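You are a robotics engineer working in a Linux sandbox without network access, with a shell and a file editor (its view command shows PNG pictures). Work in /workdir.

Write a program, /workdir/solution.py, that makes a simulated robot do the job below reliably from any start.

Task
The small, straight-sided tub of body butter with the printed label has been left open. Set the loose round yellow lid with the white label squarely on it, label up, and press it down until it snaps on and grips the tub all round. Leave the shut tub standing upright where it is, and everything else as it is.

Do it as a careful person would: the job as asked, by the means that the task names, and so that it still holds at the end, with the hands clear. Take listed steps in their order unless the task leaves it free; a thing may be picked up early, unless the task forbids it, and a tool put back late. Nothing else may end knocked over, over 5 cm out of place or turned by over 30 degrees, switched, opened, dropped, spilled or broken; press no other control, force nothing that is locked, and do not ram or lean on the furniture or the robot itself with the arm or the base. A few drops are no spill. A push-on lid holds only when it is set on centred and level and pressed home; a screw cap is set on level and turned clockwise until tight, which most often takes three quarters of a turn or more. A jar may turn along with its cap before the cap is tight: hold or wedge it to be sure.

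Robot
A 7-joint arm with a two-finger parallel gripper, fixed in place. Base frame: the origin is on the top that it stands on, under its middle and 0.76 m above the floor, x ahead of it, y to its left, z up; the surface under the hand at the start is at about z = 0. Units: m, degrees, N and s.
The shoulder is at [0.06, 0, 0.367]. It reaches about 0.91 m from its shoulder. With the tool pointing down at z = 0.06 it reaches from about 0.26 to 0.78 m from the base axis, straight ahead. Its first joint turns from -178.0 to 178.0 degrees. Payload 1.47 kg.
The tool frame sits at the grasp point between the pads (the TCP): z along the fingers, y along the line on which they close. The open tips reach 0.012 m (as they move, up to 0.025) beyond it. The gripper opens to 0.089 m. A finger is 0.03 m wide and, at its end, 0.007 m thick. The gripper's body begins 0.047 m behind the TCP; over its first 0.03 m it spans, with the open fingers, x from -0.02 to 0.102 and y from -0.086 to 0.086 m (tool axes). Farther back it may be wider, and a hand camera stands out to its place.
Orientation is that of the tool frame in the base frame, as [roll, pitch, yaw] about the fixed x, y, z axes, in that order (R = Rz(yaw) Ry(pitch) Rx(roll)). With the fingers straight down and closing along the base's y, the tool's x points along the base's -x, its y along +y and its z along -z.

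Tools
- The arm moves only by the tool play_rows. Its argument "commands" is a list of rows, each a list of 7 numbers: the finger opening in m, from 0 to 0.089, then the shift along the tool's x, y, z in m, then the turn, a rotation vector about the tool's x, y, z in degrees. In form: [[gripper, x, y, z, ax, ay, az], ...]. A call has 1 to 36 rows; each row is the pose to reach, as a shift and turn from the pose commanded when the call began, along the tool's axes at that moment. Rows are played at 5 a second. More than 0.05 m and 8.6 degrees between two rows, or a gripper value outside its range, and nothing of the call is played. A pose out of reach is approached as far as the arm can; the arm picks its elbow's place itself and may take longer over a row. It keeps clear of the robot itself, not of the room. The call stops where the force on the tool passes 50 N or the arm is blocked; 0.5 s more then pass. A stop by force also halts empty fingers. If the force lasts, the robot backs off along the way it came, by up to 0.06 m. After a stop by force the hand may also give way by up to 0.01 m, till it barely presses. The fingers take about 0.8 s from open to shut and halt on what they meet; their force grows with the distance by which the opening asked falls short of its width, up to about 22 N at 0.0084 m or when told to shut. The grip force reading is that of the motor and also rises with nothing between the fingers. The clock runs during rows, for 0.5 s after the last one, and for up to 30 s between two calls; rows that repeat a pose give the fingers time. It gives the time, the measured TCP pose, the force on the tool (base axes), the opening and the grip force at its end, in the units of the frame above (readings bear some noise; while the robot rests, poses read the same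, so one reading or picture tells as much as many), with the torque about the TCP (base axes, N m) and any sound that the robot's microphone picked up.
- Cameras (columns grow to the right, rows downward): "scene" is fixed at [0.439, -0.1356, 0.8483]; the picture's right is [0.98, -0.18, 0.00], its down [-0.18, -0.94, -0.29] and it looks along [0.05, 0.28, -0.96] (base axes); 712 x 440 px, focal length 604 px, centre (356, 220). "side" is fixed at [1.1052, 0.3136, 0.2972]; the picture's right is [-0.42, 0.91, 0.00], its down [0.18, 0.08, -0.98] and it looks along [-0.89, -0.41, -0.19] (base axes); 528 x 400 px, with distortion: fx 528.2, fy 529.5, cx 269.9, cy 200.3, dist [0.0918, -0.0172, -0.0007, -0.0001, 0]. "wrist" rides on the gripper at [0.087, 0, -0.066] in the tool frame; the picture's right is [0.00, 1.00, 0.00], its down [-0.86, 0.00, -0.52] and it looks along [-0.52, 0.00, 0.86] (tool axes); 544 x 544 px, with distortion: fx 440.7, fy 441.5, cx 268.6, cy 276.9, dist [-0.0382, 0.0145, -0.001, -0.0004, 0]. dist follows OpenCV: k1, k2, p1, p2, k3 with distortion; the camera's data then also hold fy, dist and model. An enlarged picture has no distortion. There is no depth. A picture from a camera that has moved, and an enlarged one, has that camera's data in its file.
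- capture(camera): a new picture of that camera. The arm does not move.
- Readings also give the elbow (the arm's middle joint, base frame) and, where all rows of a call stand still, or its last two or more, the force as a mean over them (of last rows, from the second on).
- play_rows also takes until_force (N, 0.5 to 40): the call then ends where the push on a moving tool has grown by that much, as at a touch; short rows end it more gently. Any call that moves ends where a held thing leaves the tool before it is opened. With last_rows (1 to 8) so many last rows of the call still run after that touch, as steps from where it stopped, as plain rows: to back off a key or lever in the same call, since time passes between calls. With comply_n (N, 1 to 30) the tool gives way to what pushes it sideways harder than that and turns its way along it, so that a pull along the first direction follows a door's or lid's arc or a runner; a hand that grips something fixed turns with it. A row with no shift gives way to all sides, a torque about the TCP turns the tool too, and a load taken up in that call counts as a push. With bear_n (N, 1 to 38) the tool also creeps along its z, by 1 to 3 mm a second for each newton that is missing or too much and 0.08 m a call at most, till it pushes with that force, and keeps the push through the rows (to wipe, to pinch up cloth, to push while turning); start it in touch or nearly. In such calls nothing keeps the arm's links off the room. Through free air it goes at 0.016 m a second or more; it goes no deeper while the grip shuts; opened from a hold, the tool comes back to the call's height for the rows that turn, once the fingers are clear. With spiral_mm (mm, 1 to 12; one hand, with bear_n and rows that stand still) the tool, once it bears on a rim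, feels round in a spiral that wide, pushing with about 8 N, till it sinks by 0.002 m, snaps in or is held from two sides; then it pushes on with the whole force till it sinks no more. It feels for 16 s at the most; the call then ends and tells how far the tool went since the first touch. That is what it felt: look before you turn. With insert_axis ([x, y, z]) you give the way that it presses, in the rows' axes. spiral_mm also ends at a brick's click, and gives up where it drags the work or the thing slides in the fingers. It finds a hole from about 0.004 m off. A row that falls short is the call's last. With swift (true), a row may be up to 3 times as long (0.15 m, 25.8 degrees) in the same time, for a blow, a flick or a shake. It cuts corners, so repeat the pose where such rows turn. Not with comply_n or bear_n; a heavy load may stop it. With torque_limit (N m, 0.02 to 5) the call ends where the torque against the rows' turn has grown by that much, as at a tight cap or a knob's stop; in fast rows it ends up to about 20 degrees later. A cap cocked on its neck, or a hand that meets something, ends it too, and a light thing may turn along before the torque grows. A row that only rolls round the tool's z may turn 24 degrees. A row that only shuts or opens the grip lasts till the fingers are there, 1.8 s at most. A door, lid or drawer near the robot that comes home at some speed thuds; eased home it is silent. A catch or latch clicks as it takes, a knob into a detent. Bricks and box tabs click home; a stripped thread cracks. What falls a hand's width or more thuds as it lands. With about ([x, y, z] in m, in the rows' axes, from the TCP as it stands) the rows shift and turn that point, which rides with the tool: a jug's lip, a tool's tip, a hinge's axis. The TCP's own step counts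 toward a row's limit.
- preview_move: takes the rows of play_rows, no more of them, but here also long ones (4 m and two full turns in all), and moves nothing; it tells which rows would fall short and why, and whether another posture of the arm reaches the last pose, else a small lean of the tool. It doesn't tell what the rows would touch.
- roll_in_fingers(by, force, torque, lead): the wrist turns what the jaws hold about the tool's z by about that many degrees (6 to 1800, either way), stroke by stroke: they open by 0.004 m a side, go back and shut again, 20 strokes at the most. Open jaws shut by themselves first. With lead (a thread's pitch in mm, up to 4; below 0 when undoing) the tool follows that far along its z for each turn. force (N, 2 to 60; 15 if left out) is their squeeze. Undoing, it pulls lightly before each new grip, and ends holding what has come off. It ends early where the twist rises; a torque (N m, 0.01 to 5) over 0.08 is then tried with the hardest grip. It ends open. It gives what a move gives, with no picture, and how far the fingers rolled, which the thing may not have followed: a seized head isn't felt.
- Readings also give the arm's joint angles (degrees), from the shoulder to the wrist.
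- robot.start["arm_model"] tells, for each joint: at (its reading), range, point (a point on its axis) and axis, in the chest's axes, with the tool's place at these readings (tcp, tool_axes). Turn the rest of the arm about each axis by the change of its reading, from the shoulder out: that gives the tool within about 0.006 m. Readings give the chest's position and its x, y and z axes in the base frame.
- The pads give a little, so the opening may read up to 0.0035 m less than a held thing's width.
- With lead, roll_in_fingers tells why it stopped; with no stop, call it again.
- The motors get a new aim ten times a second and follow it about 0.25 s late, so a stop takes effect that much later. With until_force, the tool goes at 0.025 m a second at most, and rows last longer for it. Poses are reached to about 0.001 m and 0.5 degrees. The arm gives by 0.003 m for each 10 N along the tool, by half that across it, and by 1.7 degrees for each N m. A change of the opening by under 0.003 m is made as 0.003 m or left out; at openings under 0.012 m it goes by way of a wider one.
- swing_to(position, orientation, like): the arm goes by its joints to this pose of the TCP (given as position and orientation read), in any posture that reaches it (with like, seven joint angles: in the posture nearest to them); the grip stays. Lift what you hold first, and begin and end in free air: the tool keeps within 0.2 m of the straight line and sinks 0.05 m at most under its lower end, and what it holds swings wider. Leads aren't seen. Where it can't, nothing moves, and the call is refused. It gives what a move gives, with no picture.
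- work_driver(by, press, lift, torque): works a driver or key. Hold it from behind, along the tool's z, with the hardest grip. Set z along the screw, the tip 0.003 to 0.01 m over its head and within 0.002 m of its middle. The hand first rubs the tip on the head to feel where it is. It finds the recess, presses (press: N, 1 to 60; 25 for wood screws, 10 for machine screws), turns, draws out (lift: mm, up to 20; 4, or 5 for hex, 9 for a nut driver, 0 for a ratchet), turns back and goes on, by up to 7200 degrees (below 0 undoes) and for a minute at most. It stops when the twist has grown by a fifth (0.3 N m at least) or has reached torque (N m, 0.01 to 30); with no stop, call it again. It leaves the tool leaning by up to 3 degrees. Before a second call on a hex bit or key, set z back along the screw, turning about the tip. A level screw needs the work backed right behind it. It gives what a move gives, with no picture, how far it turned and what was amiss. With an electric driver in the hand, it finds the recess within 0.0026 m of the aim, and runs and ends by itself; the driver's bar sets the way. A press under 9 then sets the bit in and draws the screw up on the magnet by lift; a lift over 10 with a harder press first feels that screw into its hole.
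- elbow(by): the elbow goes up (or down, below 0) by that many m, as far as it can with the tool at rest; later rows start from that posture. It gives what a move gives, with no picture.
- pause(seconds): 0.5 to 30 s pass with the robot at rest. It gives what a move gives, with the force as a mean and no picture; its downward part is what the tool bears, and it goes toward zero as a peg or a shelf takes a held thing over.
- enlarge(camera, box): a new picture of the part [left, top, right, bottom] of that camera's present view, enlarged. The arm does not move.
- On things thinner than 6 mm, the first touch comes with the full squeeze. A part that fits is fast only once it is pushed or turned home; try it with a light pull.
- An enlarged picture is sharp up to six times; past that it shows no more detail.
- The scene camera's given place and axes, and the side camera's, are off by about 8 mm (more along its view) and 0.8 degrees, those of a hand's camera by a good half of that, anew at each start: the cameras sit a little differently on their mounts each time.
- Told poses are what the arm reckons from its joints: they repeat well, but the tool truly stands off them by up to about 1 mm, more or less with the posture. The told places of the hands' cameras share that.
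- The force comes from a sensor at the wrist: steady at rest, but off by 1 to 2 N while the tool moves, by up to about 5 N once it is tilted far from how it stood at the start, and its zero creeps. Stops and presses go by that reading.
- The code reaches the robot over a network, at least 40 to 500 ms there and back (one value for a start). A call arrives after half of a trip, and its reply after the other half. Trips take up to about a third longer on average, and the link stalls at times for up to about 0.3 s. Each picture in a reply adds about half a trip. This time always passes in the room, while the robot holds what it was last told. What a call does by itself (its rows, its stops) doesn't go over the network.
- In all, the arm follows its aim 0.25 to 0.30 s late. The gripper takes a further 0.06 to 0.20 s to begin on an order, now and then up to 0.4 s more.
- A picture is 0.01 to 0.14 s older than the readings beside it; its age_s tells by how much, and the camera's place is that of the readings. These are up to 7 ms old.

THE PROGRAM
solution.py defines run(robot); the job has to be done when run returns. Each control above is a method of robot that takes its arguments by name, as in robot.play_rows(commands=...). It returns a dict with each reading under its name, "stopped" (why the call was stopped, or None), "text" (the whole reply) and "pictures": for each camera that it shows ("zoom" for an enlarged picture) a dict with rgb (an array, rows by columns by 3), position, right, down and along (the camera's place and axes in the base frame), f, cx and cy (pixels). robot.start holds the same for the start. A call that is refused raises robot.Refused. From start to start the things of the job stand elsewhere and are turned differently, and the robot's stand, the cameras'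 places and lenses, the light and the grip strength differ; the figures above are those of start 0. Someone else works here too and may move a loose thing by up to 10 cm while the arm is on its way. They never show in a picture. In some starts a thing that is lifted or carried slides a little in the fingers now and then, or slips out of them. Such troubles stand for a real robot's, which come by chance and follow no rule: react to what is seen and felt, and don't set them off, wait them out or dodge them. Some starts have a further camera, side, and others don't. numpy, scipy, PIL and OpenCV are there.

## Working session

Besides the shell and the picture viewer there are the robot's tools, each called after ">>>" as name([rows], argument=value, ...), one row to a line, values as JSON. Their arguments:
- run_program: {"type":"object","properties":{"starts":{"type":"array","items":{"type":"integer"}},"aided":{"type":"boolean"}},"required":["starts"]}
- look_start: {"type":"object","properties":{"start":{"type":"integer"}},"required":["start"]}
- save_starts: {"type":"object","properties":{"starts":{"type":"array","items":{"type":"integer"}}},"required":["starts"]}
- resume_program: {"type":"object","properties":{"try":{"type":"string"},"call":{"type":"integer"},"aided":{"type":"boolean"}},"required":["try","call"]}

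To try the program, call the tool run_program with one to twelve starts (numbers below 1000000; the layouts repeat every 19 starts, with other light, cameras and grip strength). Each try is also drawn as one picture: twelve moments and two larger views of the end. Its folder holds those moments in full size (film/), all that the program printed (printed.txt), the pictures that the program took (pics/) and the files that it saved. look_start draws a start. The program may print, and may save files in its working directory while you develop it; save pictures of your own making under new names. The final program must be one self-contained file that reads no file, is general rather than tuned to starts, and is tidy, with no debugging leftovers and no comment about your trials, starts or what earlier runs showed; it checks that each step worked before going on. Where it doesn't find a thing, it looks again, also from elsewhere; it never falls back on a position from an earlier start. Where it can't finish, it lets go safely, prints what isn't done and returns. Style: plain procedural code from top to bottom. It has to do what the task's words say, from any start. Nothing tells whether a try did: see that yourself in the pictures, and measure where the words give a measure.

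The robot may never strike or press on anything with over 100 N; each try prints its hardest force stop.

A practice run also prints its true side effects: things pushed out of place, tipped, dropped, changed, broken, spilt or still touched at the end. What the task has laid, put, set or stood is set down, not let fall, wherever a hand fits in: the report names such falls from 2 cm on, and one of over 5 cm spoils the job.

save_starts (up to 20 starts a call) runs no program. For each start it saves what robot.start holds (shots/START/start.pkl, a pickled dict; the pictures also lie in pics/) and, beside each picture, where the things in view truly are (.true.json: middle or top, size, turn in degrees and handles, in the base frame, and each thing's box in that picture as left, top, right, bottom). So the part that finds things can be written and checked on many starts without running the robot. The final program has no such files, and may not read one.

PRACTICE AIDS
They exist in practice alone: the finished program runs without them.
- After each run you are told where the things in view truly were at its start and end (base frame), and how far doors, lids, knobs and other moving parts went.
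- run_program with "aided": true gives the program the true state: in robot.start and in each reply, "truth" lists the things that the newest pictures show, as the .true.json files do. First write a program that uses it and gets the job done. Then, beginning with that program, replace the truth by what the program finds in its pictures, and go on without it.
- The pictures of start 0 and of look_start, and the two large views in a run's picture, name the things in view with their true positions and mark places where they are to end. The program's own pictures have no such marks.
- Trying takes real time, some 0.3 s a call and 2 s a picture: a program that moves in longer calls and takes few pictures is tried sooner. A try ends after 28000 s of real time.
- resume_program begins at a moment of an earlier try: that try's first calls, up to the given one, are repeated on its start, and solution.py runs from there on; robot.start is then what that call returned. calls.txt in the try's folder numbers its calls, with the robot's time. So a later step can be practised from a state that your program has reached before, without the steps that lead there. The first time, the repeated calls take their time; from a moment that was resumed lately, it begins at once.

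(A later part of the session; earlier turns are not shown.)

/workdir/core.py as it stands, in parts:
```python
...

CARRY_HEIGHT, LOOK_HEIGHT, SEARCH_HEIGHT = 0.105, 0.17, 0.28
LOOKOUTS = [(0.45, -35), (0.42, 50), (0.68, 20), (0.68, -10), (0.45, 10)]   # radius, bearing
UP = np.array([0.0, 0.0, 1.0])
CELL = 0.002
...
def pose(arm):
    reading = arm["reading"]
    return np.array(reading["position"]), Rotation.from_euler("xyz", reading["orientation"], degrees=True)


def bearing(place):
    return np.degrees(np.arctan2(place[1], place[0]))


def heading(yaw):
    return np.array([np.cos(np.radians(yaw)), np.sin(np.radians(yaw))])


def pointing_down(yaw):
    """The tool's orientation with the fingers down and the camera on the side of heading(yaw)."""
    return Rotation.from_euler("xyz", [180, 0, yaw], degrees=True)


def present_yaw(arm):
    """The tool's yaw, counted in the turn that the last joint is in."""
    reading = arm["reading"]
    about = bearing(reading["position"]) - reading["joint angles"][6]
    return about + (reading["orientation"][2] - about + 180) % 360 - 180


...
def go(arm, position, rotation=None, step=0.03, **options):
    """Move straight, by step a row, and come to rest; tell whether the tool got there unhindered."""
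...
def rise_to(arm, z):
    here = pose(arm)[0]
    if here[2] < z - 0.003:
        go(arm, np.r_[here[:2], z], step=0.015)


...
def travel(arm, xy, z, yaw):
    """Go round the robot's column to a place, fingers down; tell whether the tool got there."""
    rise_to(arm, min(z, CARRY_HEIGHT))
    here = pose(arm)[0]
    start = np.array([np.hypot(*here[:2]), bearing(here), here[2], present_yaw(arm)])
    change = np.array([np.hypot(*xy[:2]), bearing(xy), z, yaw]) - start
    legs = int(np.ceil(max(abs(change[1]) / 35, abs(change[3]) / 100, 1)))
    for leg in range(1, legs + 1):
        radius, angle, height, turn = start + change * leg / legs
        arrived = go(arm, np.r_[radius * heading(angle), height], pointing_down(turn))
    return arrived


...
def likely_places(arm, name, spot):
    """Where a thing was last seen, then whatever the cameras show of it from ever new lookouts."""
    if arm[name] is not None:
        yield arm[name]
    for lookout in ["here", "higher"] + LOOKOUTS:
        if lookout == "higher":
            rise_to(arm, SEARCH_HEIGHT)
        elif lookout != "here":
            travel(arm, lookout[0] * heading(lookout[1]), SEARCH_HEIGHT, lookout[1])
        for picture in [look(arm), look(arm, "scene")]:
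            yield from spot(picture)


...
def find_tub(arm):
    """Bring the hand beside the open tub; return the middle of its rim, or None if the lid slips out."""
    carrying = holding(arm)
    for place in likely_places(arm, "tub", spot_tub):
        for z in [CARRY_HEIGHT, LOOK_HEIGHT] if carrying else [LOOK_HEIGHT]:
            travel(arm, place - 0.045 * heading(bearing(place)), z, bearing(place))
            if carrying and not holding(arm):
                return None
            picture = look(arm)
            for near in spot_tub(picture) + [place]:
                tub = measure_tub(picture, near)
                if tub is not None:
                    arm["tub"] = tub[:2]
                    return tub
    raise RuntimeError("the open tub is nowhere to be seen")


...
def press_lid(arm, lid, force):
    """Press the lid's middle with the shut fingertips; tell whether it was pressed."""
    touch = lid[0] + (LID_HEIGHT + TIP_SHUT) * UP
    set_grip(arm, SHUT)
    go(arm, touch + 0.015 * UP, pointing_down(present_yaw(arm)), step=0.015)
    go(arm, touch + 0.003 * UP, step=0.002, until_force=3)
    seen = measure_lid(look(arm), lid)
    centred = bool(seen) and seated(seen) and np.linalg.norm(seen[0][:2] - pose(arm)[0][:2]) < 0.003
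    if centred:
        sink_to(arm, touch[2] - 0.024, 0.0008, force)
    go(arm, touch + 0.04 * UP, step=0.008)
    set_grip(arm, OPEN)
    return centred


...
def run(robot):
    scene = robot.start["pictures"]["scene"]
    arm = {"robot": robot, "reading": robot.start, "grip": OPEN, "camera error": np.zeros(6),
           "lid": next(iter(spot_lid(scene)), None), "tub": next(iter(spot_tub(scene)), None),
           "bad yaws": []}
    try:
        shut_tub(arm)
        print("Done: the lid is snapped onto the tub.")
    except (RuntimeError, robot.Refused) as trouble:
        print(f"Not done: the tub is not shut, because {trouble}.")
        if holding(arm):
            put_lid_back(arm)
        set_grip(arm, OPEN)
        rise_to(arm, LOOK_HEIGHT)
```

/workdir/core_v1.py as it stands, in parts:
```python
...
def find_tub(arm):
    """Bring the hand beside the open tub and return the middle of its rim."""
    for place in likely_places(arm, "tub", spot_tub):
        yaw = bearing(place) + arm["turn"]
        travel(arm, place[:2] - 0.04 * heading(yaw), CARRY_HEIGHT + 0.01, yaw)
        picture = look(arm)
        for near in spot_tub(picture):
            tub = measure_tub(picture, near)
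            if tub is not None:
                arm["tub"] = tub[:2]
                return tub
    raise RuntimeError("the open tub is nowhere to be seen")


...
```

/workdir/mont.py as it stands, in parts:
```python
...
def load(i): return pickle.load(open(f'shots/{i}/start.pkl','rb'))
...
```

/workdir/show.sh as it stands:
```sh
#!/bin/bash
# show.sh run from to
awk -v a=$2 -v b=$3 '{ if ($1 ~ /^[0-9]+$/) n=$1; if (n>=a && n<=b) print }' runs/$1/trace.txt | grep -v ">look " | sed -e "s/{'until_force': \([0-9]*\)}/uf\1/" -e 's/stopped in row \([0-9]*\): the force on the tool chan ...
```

```bash
cd /workdir && cat > el.py <<'E'
import pickle,sys,glob,numpy as np,os,json
def lid0(s):
    for k in range(s%19,80,19):
        for f in glob.glob(f'shots/{k}/pics/*.true.json')+glob.glob(f'shots/{k}/*.true.json'):
            d=json.load(open(f))
            d=d if isinstance(d,list) else d.get('things',d)
            for t in d:
                if t['name']=='lid' and t['size'][0]>0.06: return t
for d in sorted(sum((glob.glob(f'runs/{a}*') for a in sys.argv[1:]),[]),key=lambda s:int(s.split('start')[1])):
    if not os.path.exists(d+'/log.pkl'): continue
    s=int(d.split('start')[1])
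    L=pickle.load(open(d+'/log.pkl','rb'))
    t=lid0(s)
    R=[(i+1,who,r) for i,(n,who,o,r) in enumerate(L) if n!='capture']
    E=np.array([r['elbow'] for _,_,r in R]); P=np.array([r['position'] for _,_,r in R])
    yaw=[v for k,v in t.items() if 'turn' in k or 'yaw' in k][0]
    wy=np.array([-np.sin(np.radians(yaw)),np.cos(np.radians(yaw))])
    ey=(E[:,:2]-t['centre'][:2])@wy
    k=ey.argmax()
    print(os.path.basename(d),s%19,'lid',t['centre'][:2],yaw,'tub r %.3f'%np.hypot(*P[-1,:2]),'max elbow room-y %.3f'%ey[k],R[k][0],R[k][1][:20],P[k],E[k],'min ez %.3f'%E[:,2].min(),'min ex %.3f'%E[:,0].min())
E
ls shots/0 shots/0/pics; python el.py 013 014 017
```

```text
shots/0:
pics
start.pkl

shots/0/pics:
000_scene.json
000_scene.png
000_scene.true.json
000_side.json
000_side.png
000_side.true.json
000_wrist.json
000_wrist.png
000_wrist.true.json
013_start9 9 lid [0.233, 0.233] 135.0 tub r 0.314 max elbow room-y 0.358 14 find_tub>travel>go [0.2719 0.0631 0.1698] [-0.0921  0.0521  0.617 ] min ez 0.572 min ex -0.093
013_start10 10 lid [0.55, 0.02] 0.0 tub r 0.457 max elbow room-y 0.059 31 set_lid_on>go [0.4566 0.0834 0.0679] [0.21   0.0791 0.612 ] min ez 0.556 min ex 0.091
013_start11 11 lid [0.5, 0.02] 0.0 tub r 0.398 max elbow room-y 0.139 1 calibrate>find_lid>t [ 0.4791 -0.0482  0.2424] [0.132 0.159 0.608] min ez 0.551 min ex -0.011
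013_start12 12 lid [0.6, 0.02] 0.0 tub r 0.716 max elbow room-y 0.095 61 set_lid_on>go [0.643  0.3312 0.0693] [0.327  0.1151 0.431 ] min ez 0.431 min ex 0.181
013_start13 13 lid [0.6, 0.02] 0.0 tub r 0.559 max elbow room-y 0.118 31 set_lid_on>go [0.5009 0.2649 0.069 ] [0.23   0.1379 0.5689] min ez 0.533 min ex 0.106
013_start14 14 lid [0.55, 0.02] 0.0 tub r 0.650 max elbow room-y 0.208 44 set_lid_on>go [0.5541 0.3336 0.0668] [0.197  0.228  0.5001] min ez 0.483 min ex 0.130
013_start15 15 lid [0.233, 0.163] 135.0 tub r 0.395 max elbow room-y 0.340 15 find_lid>travel>go [0.2322 0.1651 0.1702] [-0.0652 -0.019   0.6361] min ez 0.498 min ex -0.067
013_start16 16 lid [0.6, -0.03] 0.0 tub r 0.686 max elbow room-y 0.115 134 press_lid>sink_to>go [0.6796 0.1488 0.0767] [0.3088 0.0851 0.5071] min ez 0.482 min ex 0.103
014_start16 16 lid [0.6, -0.03] 0.0 tub r 0.690 max elbow room-y 0.112 31 set_lid_on>go [0.679  0.1488 0.0688] [0.322  0.0819 0.481 ] min ez 0.481 min ex 0.103
014_start17 17 lid [0.55, 0.02] 0.0 tub r 0.323 max elbow room-y 0.033 59 find_lid>travel>go [0.3083 0.0958 0.1702] [-0.0309  0.0529  0.646 ] min ez 0.552 min ex -0.098
014_start18 18 lid [0.55, 0.02] 0.0 tub r 0.325 max elbow room-y 0.056 6 calibrate>travel>go [0.5471 0.0219 0.1307] [0.2142 0.0761 0.6099] min ez 0.554 min ex -0.050
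014_start19 0 lid [0.55, -0.03] 0.0 tub r 0.643 max elbow room-y 0.030 31 set_lid_on>go [0.6376 0.1142 0.0685] [3.171e-01 1.000e-04 5.171e-01] min ez 0.517 min ex 0.110
014_start20 1 lid [0.55, -0.03] 0.0 tub r 0.618 max elbow room-y 0.138 41 press_lid>go [0.6114 0.0693 0.0821] [0.2671 0.1081 0.5508] min ez 0.528 min ex 0.091
014_start21 2 lid [0.55, -0.03] 0.0 tub r 0.617 max elbow room-y -0.015 1 calibrate>find_lid>t [0.5005 0.0347 0.2233] [ 0.1331 -0.045   0.6519] min ez 0.509 min ex 0.133
014_start22 3 lid [0.55, 0.02] 0.0 tub r 0.545 max elbow room-y 0.007 50 lid_holds>straddle_l [0.4677 0.2774 0.0627] [0.279 0.027 0.567] min ez 0.549 min ex 0.194
014_start23 4 lid [0.55, 0.02] 0.0 tub r 0.446 max elbow room-y 0.017 31 set_lid_on>go [0.4339 0.1277 0.0691] [0.2148 0.0372 0.618 ] min ez 0.561 min ex 0.079
014_start24 5 lid [0.5, 0.02] 0.0 tub r 0.590 max elbow room-y -0.010 1 calibrate>find_lid>t [ 0.4637 -0.0463  0.2481] [0.0841 0.0099 0.6641] min ez 0.549 min ex 0.084
014_start25 6 lid [0.55, -0.03] 0.0 tub r 0.646 max elbow room-y 0.058 31 set_lid_on>go [0.5947 0.2655 0.0689] [0.3291 0.0282 0.491 ] min ez 0.491 min ex 0.145
014_start26 7 lid [0.233, 0.233] 135.0 tub r 0.297 max elbow room-y 0.471 14 find_tub>travel>go [0.2411 0.0755 0.1701] [-0.0751 -0.1251  0.6011] min ez 0.571 min ex -0.094
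014_start27 8 lid [0.5, 0.02] 0.0 tub r 0.452 max elbow room-y 0.050 31 set_lid_on>go [0.4135 0.1979 0.0683] [0.2091 0.07   0.6151] min ez 0.580 min ex 0.038
017_start100 5 lid [0.5, 0.02] 0.0 tub r 0.589 max elbow room-y 0.142 33 set_lid_on>go [0.5659 0.1552 0.0648] [0.2331 0.1621 0.5478] min ez 0.537 min ex 0.101
017_start101 6 lid [0.55, -0.03] 0.0 tub r 0.647 max elbow room-y 0.165 31 set_lid_on>go [0.5951 0.2655 0.0694] [0.279  0.1349 0.5161] min ez 0.516 min ex 0.133
017_start102 7 lid [0.233, 0.233] 135.0 tub r 0.298 max elbow room-y 0.499 13 find_tub>travel>go [0.2396 0.0679 0.1683] [-0.062 -0.178  0.572] min ez 0.572 min ex -0.094
017_start103 8 lid [0.5, 0.02] 0.0 tub r 0.469 max elbow room-y 0.015 33 set_lid_on>go [0.454  0.1147 0.0644] [0.2181 0.0353 0.617 ] min ez 0.581 min ex 0.087
017_start104 9 lid [0.233, 0.233] 135.0 tub r 0.314 max elbow room-y 0.413 13 find_tub>travel>go [0.257  0.0491 0.1693] [-0.101  -0.017   0.6169] min ez 0.612 min ex -0.101
017_start105 10 lid [0.55, 0.02] 0.0 tub r 0.456 max elbow room-y 0.056 13 find_tub>travel>go [0.3956 0.08   0.1704] [0.0609 0.0761 0.655 ] min ez 0.534 min ex 0.061
017_start106 11 lid [0.5, 0.02] 0.0 tub r 0.399 max elbow room-y 0.060 13 find_tub>travel>go [0.3452 0.0992 0.1697] [0.006  0.0799 0.6491] min ez 0.562 min ex 0.006
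017_start107 12 lid [0.6, 0.02] 0.0 tub r 0.720 max elbow room-y 0.174 33 set_lid_on>go [0.6371 0.3275 0.0645] [0.2671 0.1941 0.4583] min ez 0.424 min ex 0.126
017_start108 13 lid [0.6, 0.02] 0.0 tub r 0.561 max elbow room-y 0.121 31 set_lid_on>go [0.5001 0.2644 0.069 ] [0.2271 0.1412 0.569 ] min ez 0.532 min ex 0.158
017_start109 14 lid [0.55, 0.02] 0.0 tub r 0.651 max elbow room-y 0.002 31 set_lid_on>go [0.562  0.3382 0.0675] [0.3491 0.0219 0.4362] min ez 0.436 min ex 0.133
017_start110 15 lid [0.233, 0.163] 135.0 tub r 0.395 max elbow room-y 0.341 2 calibrate>find_lid>t [0.2365 0.1539 0.1693] [-0.09    0.0039  0.6241] min ez 0.520 min ex -0.090
017_start111 16 lid [0.6, -0.03] 0.0 tub r 0.691 max elbow room-y 0.128 41 press_lid>go [0.6708 0.1471 0.0824] [0.2991 0.0981 0.5151] min ez 0.478 min ex 0.141
```

```bash
cd /workdir && python - <<'E'
import pickle,numpy as np,glob,json
s=pickle.load(open('shots/7/start.pkl','rb'))
print(s['arm_model']); print(s['position'],s['orientation'],s['joint angles'],s['elbow'])
for k in range(19):
    s=pickle.load(open(f'shots/{k}/start.pkl','rb'))
    print(k,s['position'],s['orientation'][2],s['joint angles'],s['elbow'],np.round(s['pictures']['scene']['position'],2))
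E
```

```text
{'at': [64.37, -7.04, 6.69, 134.89, 1.05, 52.08, -109.6], 'range': [[-175.0, 175.0], [-116.0, 118.0], [-175.0, 175.0], [-3.0, 181.0], [-175.0, 175.0], [-95.0, 178.0], [-175.0, 175.0]], 'point': [[0.06, 0.0, 0.0], [0.06, 0.0, 0.0], [0.0445, -0.0324, 0.2908], [0.0613, 0.0169, 0.2972], [0.1668, 0.3168, 0.148], [0.1668, 0.3168, 0.148], [0.1923, 0.3884, 0.051]], 'axis': [[0.0, 0.0, 1.0], [-0.9016, 0.4326, 0.0], [-0.053, -0.1105, 0.9925], [-0.9455, 0.3254, -0.0143], [0.2651, 0.7433, -0.6142], [-0.9418, 0.3361, 0.0002], [0.0, 0.0005, -1.0]], 'slides': [False, False, False, False, False, False, False], 'tcp': [0.1923, 0.3885, -0.0988], 'tool_axes': [[-1.0, 0.0006, 0.0], [0.0006, 1.0, 0.0005], [0.0, 0.0005, -1.0]]}
[0.1922, 0.3887, 0.2683] [180.0, 0.0, -180.0] [64.4, -7.0, 6.7, 134.9, 1.0, 52.1, -109.6] [0.0607, 0.017, 0.6641]
0 [0.4829, 0.1162, 0.2345] 179.9 [-69.0, 31.1, 89.5, 129.4, -38.2, 56.8, -136.2] [0.1629, -0.1229, 0.618] [ 0.44 -0.14  0.85]
1 [0.3625, -0.2569, 0.2989] 180.0 [-47.1, -12.1, 6.4, 134.6, 1.6, 57.4, 138.3] [0.057, 0.012, 0.6639] [ 0.33 -0.05  0.9 ]
2 [0.462, -0.0188, 0.2808] 179.9 [77.3, -36.1, -71.6, 132.8, -38.0, 65.7, -152.5] [0.0731, -0.1661, 0.6141] [0.54 0.11 0.85]
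3 [0.4493, -0.1116, 0.3243] -180.0 [-104.5, -53.4, 68.0, 126.2, 48.5, 83.6, 124.4] [0.163, 0.204, 0.5578] [0.44 0.21 0.9 ]
4 [0.486, 0.2208, 0.2476] -180.0 [2.6, 8.1, 25.5, 121.8, -4.5, 50.9, -149.3] [0.147, 0.027, 0.65] [0.43 0.02 0.85]
5 [0.3483, 0.1393, 0.2956] 179.7 [57.7, -31.8, -29.3, 147.9, -17.1, 61.6, -139.1] [0.02, -0.1108, 0.6401] [0.48 0.03 0.87]
6 [0.5017, 0.1157, 0.2696] -180.0 [-68.3, 30.4, 90.8, 123.3, -34.9, 62.1, -139.2] [0.1629, -0.118, 0.62] [0.51 0.14 0.92]
7 [0.1922, 0.3887, 0.2683] -180.0 [64.4, -7.0, 6.7, 134.9, 1.0, 52.1, -109.6] [0.0607, 0.017, 0.6641] [0.24 0.02 0.88]
8 [0.2901, 0.2738, 0.2334] 179.9 [44.4, -13.7, 5.6, 148.0, 1.7, 45.5, -131.3] [0.043, -0.0089, 0.6641] [0.54 0.14 0.81]
9 [0.4579, -0.0678, 0.2662] -179.9 [-98.9, -54.2, 75.2, 131.9, 53.8, 76.4, 128.9] [0.1461, 0.2189, 0.5491] [ 0.28 -0.18  0.86]
10 [0.3655, 0.3759, 0.3222] -180.0 [45.3, 3.1, 5.7, 114.1, -0.4, 62.7, -128.8] [0.104, 0.0519, 0.657] [0.48 0.1  0.88]
11 [0.4506, -0.1063, 0.314] -179.9 [-103.8, -53.7, 69.2, 127.3, 49.4, 82.4, 124.7] [0.1609, 0.207, 0.555] [0.5  0.18 0.81]
12 [0.4784, -0.2086, 0.2565] 180.0 [-18.6, 4.4, -8.1, 124.1, 1.0, 51.5, 152.8] [0.128, -0.0309, 0.655] [0.62 0.23 0.96]
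13 [0.1945, 0.3402, 0.2917] -180.0 [61.3, -17.8, 6.8, 141.0, 2.5, 56.6, -113.6] [0.0351, -0.0319, 0.662] [0.61 0.19 0.9 ]
14 [0.4629, 0.0031, 0.3102] -179.9 [88.6, 61.2, -111.4, 127.2, 54.7, 87.9, 136.4] [0.1151, 0.2459, 0.525] [0.53 0.39 0.88]
15 [0.4861, 0.2213, 0.2474] 180.0 [3.0, 8.1, 25.2, 121.8, -4.4, 50.9, -149.3] [0.147, 0.0271, 0.65] [0.1  0.37 0.86]
16 [0.2626, 0.2606, 0.2861] -179.8 [45.0, -24.8, 6.9, 147.7, 3.2, 57.2, -130.7] [0.0021, -0.049, 0.655] [0.69 0.17 0.89]
17 [0.4142, -0.2069, 0.3351] -180.0 [-47.3, -12.0, 16.0, 127.9, 3.7, 63.7, 146.7] [0.063, 0.018, 0.664] [0.19 0.09 0.88]
18 [0.2606, 0.3808, 0.237] -179.9 [56.3, -0.3, 6.0, 133.3, 0.0, 47.1, -117.9] [0.084, 0.045, 0.66] [0.59 0.19 0.88]
```

```bash
cd /workdir && ./show.sh 017_start108 22 48 170; echo; ./show.sh 017_start104 22 34 170
```

```text
       = lid [5.9972e+02 2.0110e+01 5.0000e-02] tilt [0.08 0.03]
 23 pick_lid>set_grip  38.6 [0.5996,0.0202,0.019] [180.0,0.0,2.0] [-0.1,0.1,0.4] 0.072    
 24 pick_lid>rise_to>go  40.9 [0.5997,0.0198,0.1049] [180.0,0.0,2.1] [0.1,0.1,0.2] 0.072    
 25 set_lid_on>find_tub>t>go  43.8 [0.4573,0.2415,0.1043] [179.9,0.2,27.5] [0.1,0.0,-0.1] 0.072    
       = spot_tub [array([0.502,0.26 ])]
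       = tub [496.17 261.31  49.  ]
       = lid [457.5  241.    85.57] tilt [0.22 0.13]
 28 set_lid_on>go  46.2 [0.4962,0.2619,0.1024] [179.9,0.2,27.4] [0.1,-0.1,0.1] 0.0712    
       = lid [496.19 261.5   83.59] tilt [0.21 0.14]
       = tub [496.52 261.85  49.  ]
 30 set_lid_on>go uf3 49.1 [0.5005,0.2648,0.0759] [-179.9,5.7,27.5] [0.2,-0.2,0.2] 0.0705    
 31 set_lid_on>go uf3 52.8 [0.5001,0.2644,0.069] [179.8,6.1,27.5] [-0.1,0.0,0.4] 0.0705    
 32 set_lid_on>go uf3 54.9 [0.4983,0.2626,0.069] [179.9,6.8,27.5] [0.1,0.0,1.1] 0.0705  STOP7  
 33 set_lid_on>go uf3 57.5 [0.4965,0.2618,0.0673] [179.8,3.7,27.5] [0.1,-0.2,1.7] 0.0705  stopped in row 10: the force on the tool changed by as much as was ask  
       = lid [495.41 260.74  46.35] tilt [3.14 1.96]
 35 find_tub>t>rise_to>go  59.5 [0.4972,0.2619,0.1045] [179.8,3.5,27.4] [0.1,-0.2,0.3] 0.0705    
 36 set_lid_on>find_tub>t>go  61.0 [0.4559,0.2401,0.1049] [180.0,0.0,27.9] [0.4,-0.4,0.0] 0.0705    
       = spot_tub [array([0.502,0.26 ])]
       = tub [496.48 260.66  49.  ]
       = lid [456.25 239.87  83.92] tilt [-0.1  0.1]
 39 set_lid_on>go  63.6 [0.4962,0.2604,0.1049] [-179.7,-0.3,27.8] [-0.1,-0.2,0.1] 0.0705    
       = lid [496.77 260.55  84.01] tilt [-0.16 -0.35]
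       = tub [496.67 260.86  49.  ]
 41 set_lid_on>go uf3 66.5 [0.5002,0.2632,0.0777] [179.9,6.4,27.7] [0.5,-0.4,0.4] 0.0705    
 42 set_lid_on>go uf3 70.2 [0.5004,0.2636,0.0705] [179.9,6.4,27.7] [0.3,-0.2,0.5] 0.0705    
 43 set_lid_on>go uf3 72.9 [0.4967,0.2607,0.0701] [-179.8,6.0,27.8] [0.5,-0.2,0.2] 0.0705    
 44 set_lid_on>go uf3 76.8 [0.4936,0.2597,0.0662] [180.0,0.3,27.8] [0.4,0.2,0.0] 0.0705    
       = lid [493.73 259.31  45.24] tilt [0.25 0.2 ]
 46 set_lid_on>set_grip  78.6 [0.4936,0.2597,0.0661] [180.0,0.3,27.8] [0.0,0.1,0.2] 0.0888    
 47 find_lid>t>rise_to>go  80.3 [0.493,0.259,0.1048] [180.0,0.3,27.8] [0.0,-0.1,0.5] 0.0888    
 48 find_lid>t>go  82.0 [0.494,0.2591,0.1704] [-179.7,0.0,27.9] [-0.1,-0.2,0.2] 0.0888    

       = lid [233.29 233.19   0.45] tilt [ 0.06 -0.02]
 23 pick_lid>set_grip  35.9 [0.2342,0.2328,0.0194] [180.0,0.2,45.1] [-0.1,0.0,0.3] 0.072    
 24 pick_lid>rise_to>go  38.2 [0.2337,0.2328,0.1046] [179.9,0.2,45.1] [0.0,-0.1,-0.4] 0.072    
 25 set_lid_on>find_tub>t>go  40.1 [0.2648,0.0637,0.1042] [-179.7,0.1,13.3] [0.1,-0.2,-0.1] 0.0599  stopped in row 6: the held thing left the tool; the commanded pose is 
 26 set_grip  41.6 [0.2649,0.0638,0.1042] [-179.7,0.1,13.3] [-0.1,0.2,-0.2] 0.0887    
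 27 find_lid>t>go  43.2 [0.2642,0.0637,0.1697] [179.9,0.1,13.4] [0.0,0.0,-0.4] 0.0887    
       = lid [ 2.5511e+02  1.2234e+02 -2.0000e-01] tilt [ 0.14 -0.17]
       = grasp_yaws [116. 101.  86. -64.]
 30 pick_lid>straddle_lid>t>go  46.2 [0.262,0.0931,0.1299] [180.0,-0.1,64.5] [-0.1,-0.1,0.1] 0.0887    
 31 pick_lid>straddle_lid>t>go  48.6 [0.255,0.122,0.0905] [180.0,0.0,115.6] [0.2,0.0,0.0] 0.0887    
       = lid [255.16 122.52   0.47] tilt [-0.16  0.02]
 33 pick_lid>straddle_lid>go uf4 53.0 [0.2552,0.1228,0.0346] [180.0,0.0,115.6] [0.1,0.1,0.1] 0.0887    
 34 pick_lid>straddle_lid>go uf4 56.3 [0.2553,0.123,0.0193] [180.0,0.0,115.6] [-0.1,0.1,0.1] 0.0887    
```

```bash
cd /workdir && cp core.py core_v3.py && python - <<'E'
s=open('core.py').read()
def rep(a,b):
    global s
    assert s.count(a)==1,(a,s.count(a))
    s=s.replace(a,b)
rep('''CARRY_HEIGHT, LOOK_HEIGHT, SEARCH_HEIGHT = 0.105, 0.17, 0.28
LOOKOUTS = [(0.45, -35), (0.42, 50), (0.68, 20), (0.68, -10), (0.45, 10)]   # radius, bearing
''','''# The arm (m): where its first axis stands, and how near to that the hand may come when it is raised.
COLUMN, ELBOW_ROOM = np.array([0.06, 0.0]), 0.32
CARRY_HEIGHT, LOOK_HEIGHT, SEARCH_HEIGHT = 0.105, 0.17, 0.28
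LOOKOUTS = [(0.37, -0.26), (0.27, 0.32), (0.64, 0.23), (0.67, -0.12), (0.44, 0.08)]

''')
rep('''def bearing(place):
    return np.degrees(np.arctan2(place[1], place[0]))
''','''def distance(place):
    return np.linalg.norm(place[:2] - COLUMN)


def bearing(place):
    return np.degrees(np.arctan2(place[1] - COLUMN[1], place[0] - COLUMN[0]))
''')
rep('''    """Go round the robot's column to a place, fingers down; tell whether the tool got there."""
    rise_to(arm, min(z, CARRY_HEIGHT))
    here = pose(arm)[0]
    start = np.array([np.hypot(*here[:2]), bearing(here), here[2], present_yaw(arm)])
    change = np.array([np.hypot(*xy[:2]), bearing(xy), z, yaw]) - start
''','''    """Go round the robot's column to a place, fingers down; tell whether the tool got there.

    A raised hand stays away from the column, or the elbow would swing out behind the robot.
    """
    rise_to(arm, min(z, CARRY_HEIGHT))
    here = pose(arm)[0]
    nearest = np.interp(z, [0.10, 0.15], [0.2, ELBOW_ROOM])
    start = np.array([distance(here), bearing(here), here[2], present_yaw(arm)])
    change = np.array([max(distance(xy), nearest), bearing(xy), z, yaw]) - start
''')
rep("go(arm, np.r_[radius * heading(angle), height], pointing_down(turn))","go(arm, np.r_[COLUMN + radius * heading(angle), height], pointing_down(turn))")
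rep('''    for lookout in ["here", "higher"] + LOOKOUTS:
        if lookout == "higher":
            rise_to(arm, SEARCH_HEIGHT)
        elif lookout != "here":
            travel(arm, lookout[0] * heading(lookout[1]), SEARCH_HEIGHT, lookout[1])
''','''    for lookout in [None, pose(arm)[0]] + LOOKOUTS:
        if lookout is not None:
            travel(arm, lookout, SEARCH_HEIGHT, bearing(lookout))
''')
rep('''        for z in [CARRY_HEIGHT, LOOK_HEIGHT] if carrying else [LOOK_HEIGHT]:
            travel(arm, place - 0.045 * heading(bearing(place)), z, bearing(place))
''','''        yaw = bearing(place)
        if distance(place) < ELBOW_ROOM:
            yaw += np.copysign(90, present_yaw(arm) - yaw)
        for z in [CARRY_HEIGHT, LOOK_HEIGHT] if carrying else [LOOK_HEIGHT]:
            travel(arm, place - 0.045 * heading(yaw), z, yaw)
''')
rep("go(arm, touch + 0.04 * UP, step=0.008)","go(arm, touch + 0.02 * UP, step=0.008)")
rep('''        rise_to(arm, LOOK_HEIGHT)''','''        travel(arm, pose(arm)[0], LOOK_HEIGHT, present_yaw(arm))''')
open('core.py','w').write(s)
E
cat core.py devtail.py > solution.py; python -c "
import solution as s
print(s.distance((0.37,-0.26)),s.bearing((0.37,-0.26)))"
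cat > el2.py <<'E'
import pickle,sys,glob,numpy as np,os
for d in sorted(sum((glob.glob(f'runs/{a}*') for a in sys.argv[1:]),[]),key=lambda s:int(s.split('start')[1])):
    if not os.path.exists(d+'/log.pkl'): continue
    s=int(d.split('start')[1])
    L=pickle.load(open(d+'/log.pkl','rb'))
    R=[(i+1,who,r) for i,(n,who,o,r) in enumerate(L) if n!='capture']
    E=np.array([r['elbow'] for _,_,r in R]); P=np.array([r['position'] for _,_,r in R]); J=np.array([r['joint angles'] for _,_,r in R])
    m=(-E[:,0]+np.abs(E[:,1]))*0.7071; k=m.argmax()
    print(os.path.basename(d),s%19,'m %.3f'%m[k],R[k][0],R[k][1][:22],P[k],E[k],'J4max %.0f J7max %.0f J1 %.0f..%.0f'%(J[:,3].max(),np.abs(J[:,6]).max(),J[:,0].min(),J[:,0].max()),[ (i,r['stopped'][:60]) for i,_,r in R if r.get('stopped') and 'as was asked' not in r['stopped']])
E
python el2.py 017
```

```text
0.4045985664828782 -39.98688624496419
017_start100 5 m -0.027 13 find_tub>travel>go [0.5189 0.1462 0.1707] [0.1571 0.119  0.6221] J4max 136 J7max 85 J1 39..66 []
017_start101 6 m -0.072 1 calibrate>find_lid>tra [0.4815 0.1649 0.2202] [0.1328 0.031  0.6541] J4max 130 J7max 67 J1 10..37 []
017_start102 7 m 0.172 37 find_lid>travel>go [0.2883 0.0743 0.1701] [-0.0942  0.1491  0.574 ] J4max 180 J7max 112 J1 46..150 [(13, 'stopped in row 9: the arm was blocked (forearm on something ')]
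017_start103 8 m -0.053 13 find_tub>travel>go [0.3986 0.1103 0.1697] [0.0869 0.0118 0.6631] J4max 152 J7max 80 J1 -5..11 []
017_start104 9 m 0.083 13 find_tub>travel>go [0.257  0.0491 0.1693] [-0.101  -0.017   0.6169] J4max 180 J7max 84 J1 -20..51 [(25, 'stopped in row 6: the held thing left the tool; the commande')]
017_start105 10 m 0.011 13 find_tub>travel>go [0.3956 0.08   0.1704] [0.0609 0.0761 0.655 ] J4max 153 J7max 76 J1 103..147 []
017_start106 11 m 0.052 13 find_tub>travel>go [0.3452 0.0992 0.1697] [0.006  0.0799 0.6491] J4max 164 J7max 65 J1 -68..-24 []
017_start107 12 m -0.029 25 set_lid_on>find_tub>tr [0.5981 0.3089 0.105 ] [0.2319 0.1911 0.517 ] J4max 130 J7max 82 J1 33..54 []
017_start108 13 m -0.050 25 set_lid_on>find_tub>tr [0.4573 0.2415 0.1043] [0.181 0.11  0.616] J4max 130 J7max 70 J1 14..47 []
017_start109 14 m -0.065 15 find_lid>travel>go [0.5546 0.0153 0.1704] [ 0.203 -0.111  0.603] J4max 131 J7max 72 J1 115..176 []
017_start110 15 m 0.066 2 calibrate>find_lid>tra [0.2365 0.1539 0.1693] [-0.09    0.0039  0.6241] J4max 174 J7max 132 J1 -14..98 []
017_start111 16 m -0.077 1 calibrate>find_lid>tra [0.4957 0.153  0.2194] [0.1411 0.0319 0.652 ] J4max 128 J7max 69 J1 8..27 []
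```

>>> run_program(starts=[102,26,104,110,17,18])

```text
start 102: the program ran to its end; ended at 99 s after 63 calls; force stops 0; side effects: none; picture: runs/018_start102/film.png
truly, at the start (base frame, m): body butter middle [0.291, 0.074, 0.025], turned -58.0 degrees; sponge middle [0.424, -0.17, 0.013]; highlighter middle [0.288, -0.139, 0.008], turned -43.0 degrees; highlighter middle [0.266, -0.125, 0.008], turned -48.0 degrees; highlighter middle [0.243, -0.11, 0.008], turned -53.0 degrees; green highlighter cap middle [0.257, -0.172, 0.007], turned -43.0 degrees; pink highlighter cap middle [0.231, -0.155, 0.007], turned -48.0 degrees; yellow highlighter cap middle [0.207, -0.137, 0.007], turned -53.0 degrees; lid middle [0.233, 0.233, 0.005], turned 135.0 degrees
truly, at the end (base frame, m): body butter middle [0.292, 0.073, 0.025], turned -59.0 degrees; lid middle [0.292, 0.073, 0.048], turned 141.0 degrees; highlighter middle [0.243, -0.11, 0.008], turned -53.0 degrees; highlighter middle [0.266, -0.125, 0.008], turned -48.0 degrees; highlighter middle [0.288, -0.139, 0.008], turned -43.0 degrees; sponge middle [0.424, -0.17, 0.013]; pink highlighter cap middle [0.231, -0.155, 0.007], turned -48.0 degrees; green highlighter cap middle [0.257, -0.172, 0.007], turned -43.0 degrees; white earphone case lid middle [0.124, -0.194, 0.021], turned to -0.0 degrees (shut 0.0, open 115.0); white earphone case middle [0.124, -0.194, 0.007], turned 160.0 degrees
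truly, parts that move: white earphone case lid turns from 0 (shut) to 115 (open) degrees: -0 at the start, -0 to -0 on the way, -0 at the end; lilac pill case lid turns from 0 (shut) to 115 (open) degrees: -0 at the start, -0 to -0 on the way, -0 at the end; pink keepsake box lid turns from 0 (shut) to 115 (open) degrees: -0 at the start, -0 to -0 on the way, -0 at the end
At a light pull the lid bears 1.8 N.
Done: the lid is snapped onto the tub.

start 26: the program ran to its end; ended at 109 s after 64 calls; force stops 0; side effects: none; picture: runs/018_start26/film.png
truly, at the start (base frame, m): body butter middle [0.291, 0.074, 0.025], turned -58.0 degrees; sponge middle [0.424, -0.17, 0.013]; face cloth middle [0.603, -0.326, 0.003], its own corners [[0.777, -0.321, 0.007], [0.613, -0.16, 0.003], [0.445, -0.326, 0.004], [0.61, -0.487, 0.003]], 100% lying open; highlighter middle [0.288, -0.139, 0.008], turned -43.0 degrees; highlighter middle [0.266, -0.125, 0.008], turned -48.0 degrees; green highlighter cap middle [0.257, -0.172, 0.007], turned -43.0 degrees; highlighter middle [0.243, -0.11, 0.008], turned -53.0 degrees; pink highlighter cap middle [0.231, -0.155, 0.007], turned -48.0 degrees; cotton bud middle [0.421, -0.44, 0.007], turned 143.0 degrees; cotton bud box lid middle [0.41, -0.453, 0.018], turned 143.0 degrees; cotton bud middle [0.416, -0.444, 0.007], turned 143.0 degrees; cotton bud middle [0.413, -0.45, 0.007], turned 143.0 degrees; yellow highlighter cap middle [0.207, -0.137, 0.007], turned -53.0 degrees; cotton bud box middle [0.41, -0.453, 0.009], turned 143.0 degrees; cotton bud middle [0.408, -0.454, 0.007], turned 143.0 degrees; cotton bud middle [0.405, -0.461, 0.007], turned 143.0 degrees
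truly, at the end (base frame, m): body butter middle [0.293, 0.072, 0.025], turned -58.0 degrees; lid middle [0.293, 0.072, 0.048], turned 175.0 degrees; highlighter middle [0.243, -0.11, 0.008], turned -53.0 degrees; highlighter middle [0.266, -0.125, 0.008], turned -48.0 degrees; highlighter middle [0.288, -0.139, 0.008], turned -43.0 degrees; sponge middle [0.424, -0.17, 0.013]; green highlighter cap middle [0.257, -0.172, 0.007], turned -43.0 degrees; white earphone case lid middle [0.124, -0.194, 0.021], turned to -0.0 degrees (shut 0.0, open 115.0); white earphone case middle [0.124, -0.194, 0.007], turned 160.0 degrees
truly, parts that move: white earphone case lid turns from 0 (shut) to 115 (open) degrees: -0 at the start, -0 to -0 on the way, -0 at the end
At a light pull the lid bears 1.6 N.
Done: the lid is snapped onto the tub.

start 104: the program ran to its end; ended at 102 s after 63 calls; force stops 0; side effects: none; picture: runs/018_start104/film.png
truly, at the start (base frame, m): body butter middle [0.31, 0.071, 0.025], turned 98.0 degrees; lid middle [0.233, 0.233, 0.005], turned 135.0 degrees
truly, at the end (base frame, m): body butter middle [0.312, 0.069, 0.025], turned 98.0 degrees; lid middle [0.312, 0.069, 0.048], turned -175.0 degrees; highlighter middle [0.243, -0.11, 0.008], turned -53.0 degrees; highlighter middle [0.266, -0.125, 0.008], turned -48.0 degrees; highlighter middle [0.288, -0.139, 0.008], turned -43.0 degrees; sponge middle [0.424, -0.17, 0.013]; yellow highlighter cap middle [0.207, -0.137, 0.007], turned -53.0 degrees; pink highlighter cap middle [0.231, -0.155, 0.007], turned -48.0 degrees; green highlighter cap middle [0.257, -0.172, 0.007], turned -43.0 degrees; white earphone case lid middle [0.124, -0.194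, 0.021], turned to -0.0 degrees (shut 0.0, open 115.0); white earphone case middle [0.124, -0.194, 0.007], turned 160.0 degrees; small white dish middle [0.271, -0.323, 0.015], turned 135.0 degrees
truly, parts that move: white earphone case lid turns from 0 (shut) to 115 (open) degrees: -0 at the start, -0 to -0 on the way, -0 at the end; lilac pill case lid turns from 0 (shut) to 115 (open) degrees: -0 at the start, -0 to -0 on the way, -0 at the end
At a light pull the lid bears 1.9 N.
Done: the lid is snapped onto the tub.

start 110: the program ran to its end; ended at 112 s after 63 calls; force stops 0; side effects: none; picture: runs/018_start110/film.png
truly, at the start (base frame, m): body butter middle [0.396, 0.042, 0.025], turned -122.0 degrees; lid middle [0.233, 0.163, 0.005], turned 135.0 degrees
truly, at the end (base frame, m): body butter middle [0.394, 0.041, 0.025], turned -122.0 degrees; lid middle [0.394, 0.041, 0.048], turned 99.0 degrees; highlighter middle [0.243, -0.181, 0.008], turned -53.0 degrees; highlighter middle [0.266, -0.195, 0.008], turned -48.0 degrees; highlighter middle [0.288, -0.21, 0.008], turned -43.0 degrees; sponge middle [0.424, -0.24, 0.013]; yellow highlighter cap middle [0.207, -0.208, 0.007], turned -53.0 degrees; pink highlighter cap middle [0.231, -0.226, 0.007], turned -48.0 degrees; green highlighter cap middle [0.257, -0.243, 0.007], turned -43.0 degrees; white earphone case lid middle [0.124, -0.265, 0.021], turned to -0.0 degrees (shut 0.0, open 115.0); white earphone case middle [0.124, -0.265, 0.007], turned 160.0 degrees
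truly, parts that move: white earphone case lid turns from 0 (shut) to 115 (open) degrees: -0 at the start, -0 to -0 on the way, -0 at the end
At a light pull the lid bears 1.7 N.
Done: the lid is snapped onto the tub.

start 17: the program ran to its end; ended at 124 s after 60 calls; force stops 0; side effects: none; picture: runs/018_start17/film.png
truly, at the start (base frame, m): body butter middle [0.309, 0.096, 0.025], turned -98.0 degrees; lid middle [0.55, 0.02, 0.005], turned 0.0 degrees
truly, at the end (base frame, m): body butter middle [0.31, 0.098, 0.025], turned -98.0 degrees; lid middle [0.31, 0.098, 0.048], turned -72.0 degrees; highlighter middle [0.3, 0.256, 0.008], turned 172.0 degrees; highlighter middle [0.274, 0.25, 0.008], turned 177.0 degrees; highlighter middle [0.248, 0.244, 0.008], turned -178.0 degrees; yellow highlighter cap middle [0.307, 0.301, 0.007], turned 172.0 degrees; pink highlighter cap middle [0.277, 0.296, 0.007], turned 177.0 degrees; green highlighter cap middle [0.247, 0.29, 0.007], turned -178.0 degrees; sponge middle [0.13, 0.17, 0.013]; white earphone case lid middle [0.325, 0.4, 0.021], turned to -0.0 degrees (shut 0.0, open 115.0); white earphone case middle [0.325, 0.4, 0.007], turned 25.0 degrees; small white dish middle [0.13, 0.297, 0.015], turned 0.0 degrees; yellow duck figure middle [0.317, 0.488, 0.028], turned 30.0 degrees
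truly, parts that move: white earphone case lid turns from 0 (shut) to 115 (open) degrees: -0 at the start, -0 to -0 on the way, -0 at the end; pink keepsake box lid turns from 0 (shut) to 115 (open) degrees: -0 at the start, -0 to -0 on the way, -0 at the end
At a light pull the lid bears 1.7 N.
Done: the lid is snapped onto the tub.

start 18: the program ran to its end; ended at 131 s after 72 calls; force stops 0; side effects: none; picture: runs/018_start18/film.png
truly, at the start (base frame, m): body butter middle [0.309, 0.104, 0.025], turned 1.0 degrees; glue bottle cap middle [0.243, 0.538, 0.164], turned 20.0 degrees; glue bottle middle [0.243, 0.538, 0.125], turned 20.0 degrees; cream pot lid middle [0.243, 0.538, 0.075], turned 0.0 degrees; white earphone case lid middle [0.325, 0.4, 0.021], turned to -0.0 degrees (shut 0.0, open 115.0); white earphone case middle [0.325, 0.4, 0.007], turned 25.0 degrees; pink highlighter cap middle [0.277, 0.296, 0.007], turned 177.0 degrees; green highlighter cap middle [0.247, 0.29, 0.007], turned -178.0 degrees; red felt pen cap middle [0.131, 0.551, 0.114], turned 0.0 degrees; yellow highlighter cap middle [0.307, 0.301, 0.007], turned 172.0 degrees; yellow duck figure middle [0.317, 0.488, 0.028], turned 30.0 degrees; lilac pill case lid middle [0.322, 0.548, 0.062], turned to -0.0 degrees (shut 0.0, open 115.0); green felt pen cap middle [0.131, 0.562, 0.114], turned 0.0 degrees; cream-collared pot middle [0.243, 0.538, 0.038], turned 0.0 degrees; felt pen middle [0.16, 0.54, 0.065], turned 0.0 degrees; lilac pill case middle [0.322, 0.548, 0.049], turned 6.0 degrees
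truly, at the end (base frame, m): body butter middle [0.308, 0.107, 0.025], turned 1.0 degrees; lid middle [0.308, 0.107, 0.048], turned -123.0 degrees; highlighter middle [0.3, 0.256, 0.008], turned 172.0 degrees; highlighter middle [0.274, 0.25, 0.008], turned 177.0 degrees; highlighter middle [0.248, 0.244, 0.008], turned -178.0 degrees; yellow highlighter cap middle [0.307, 0.301, 0.007], turned 172.0 degrees; pink highlighter cap middle [0.277, 0.296, 0.007], turned 177.0 degrees; green highlighter cap middle [0.247, 0.29, 0.007], turned -178.0 degrees; sponge middle [0.13, 0.17, 0.013]; white earphone case lid middle [0.325, 0.4, 0.021], turned to -0.0 degrees (shut 0.0, open 115.0); white earphone case middle [0.325, 0.4, 0.007], turned 25.0 degrees; small white dish middle [0.1, 0.33, 0.015], turned 0.0 degrees; yellow duck figure middle [0.317, 0.488, 0.028], turned 30.0 degrees; glue bottle cap middle [0.243, 0.538, 0.164], turned 20.0 degrees; glue bottle middle [0.243, 0.538, 0.125], turned 20.0 degrees; lilac pill case lid middle [0.322, 0.548, 0.062], turned to -0.0 degrees (shut 0.0, open 115.0)
truly, parts that move: white earphone case lid turns from 0 (shut) to 115 (open) degrees: -0 at the start, -0 to -0 on the way, -0 at the end; lilac pill case lid turns from 0 (shut) to 115 (open) degrees: -0 at the start, -0 to -0 on the way, -0 at the end; pink keepsake box lid turns from 0 (shut) to 115 (open) degrees: -0 at the start, -0 to -0 on the way, -0 at the end
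At a light pull the lid bears 1.5 N.
Done: the lid is snapped onto the tub.
```

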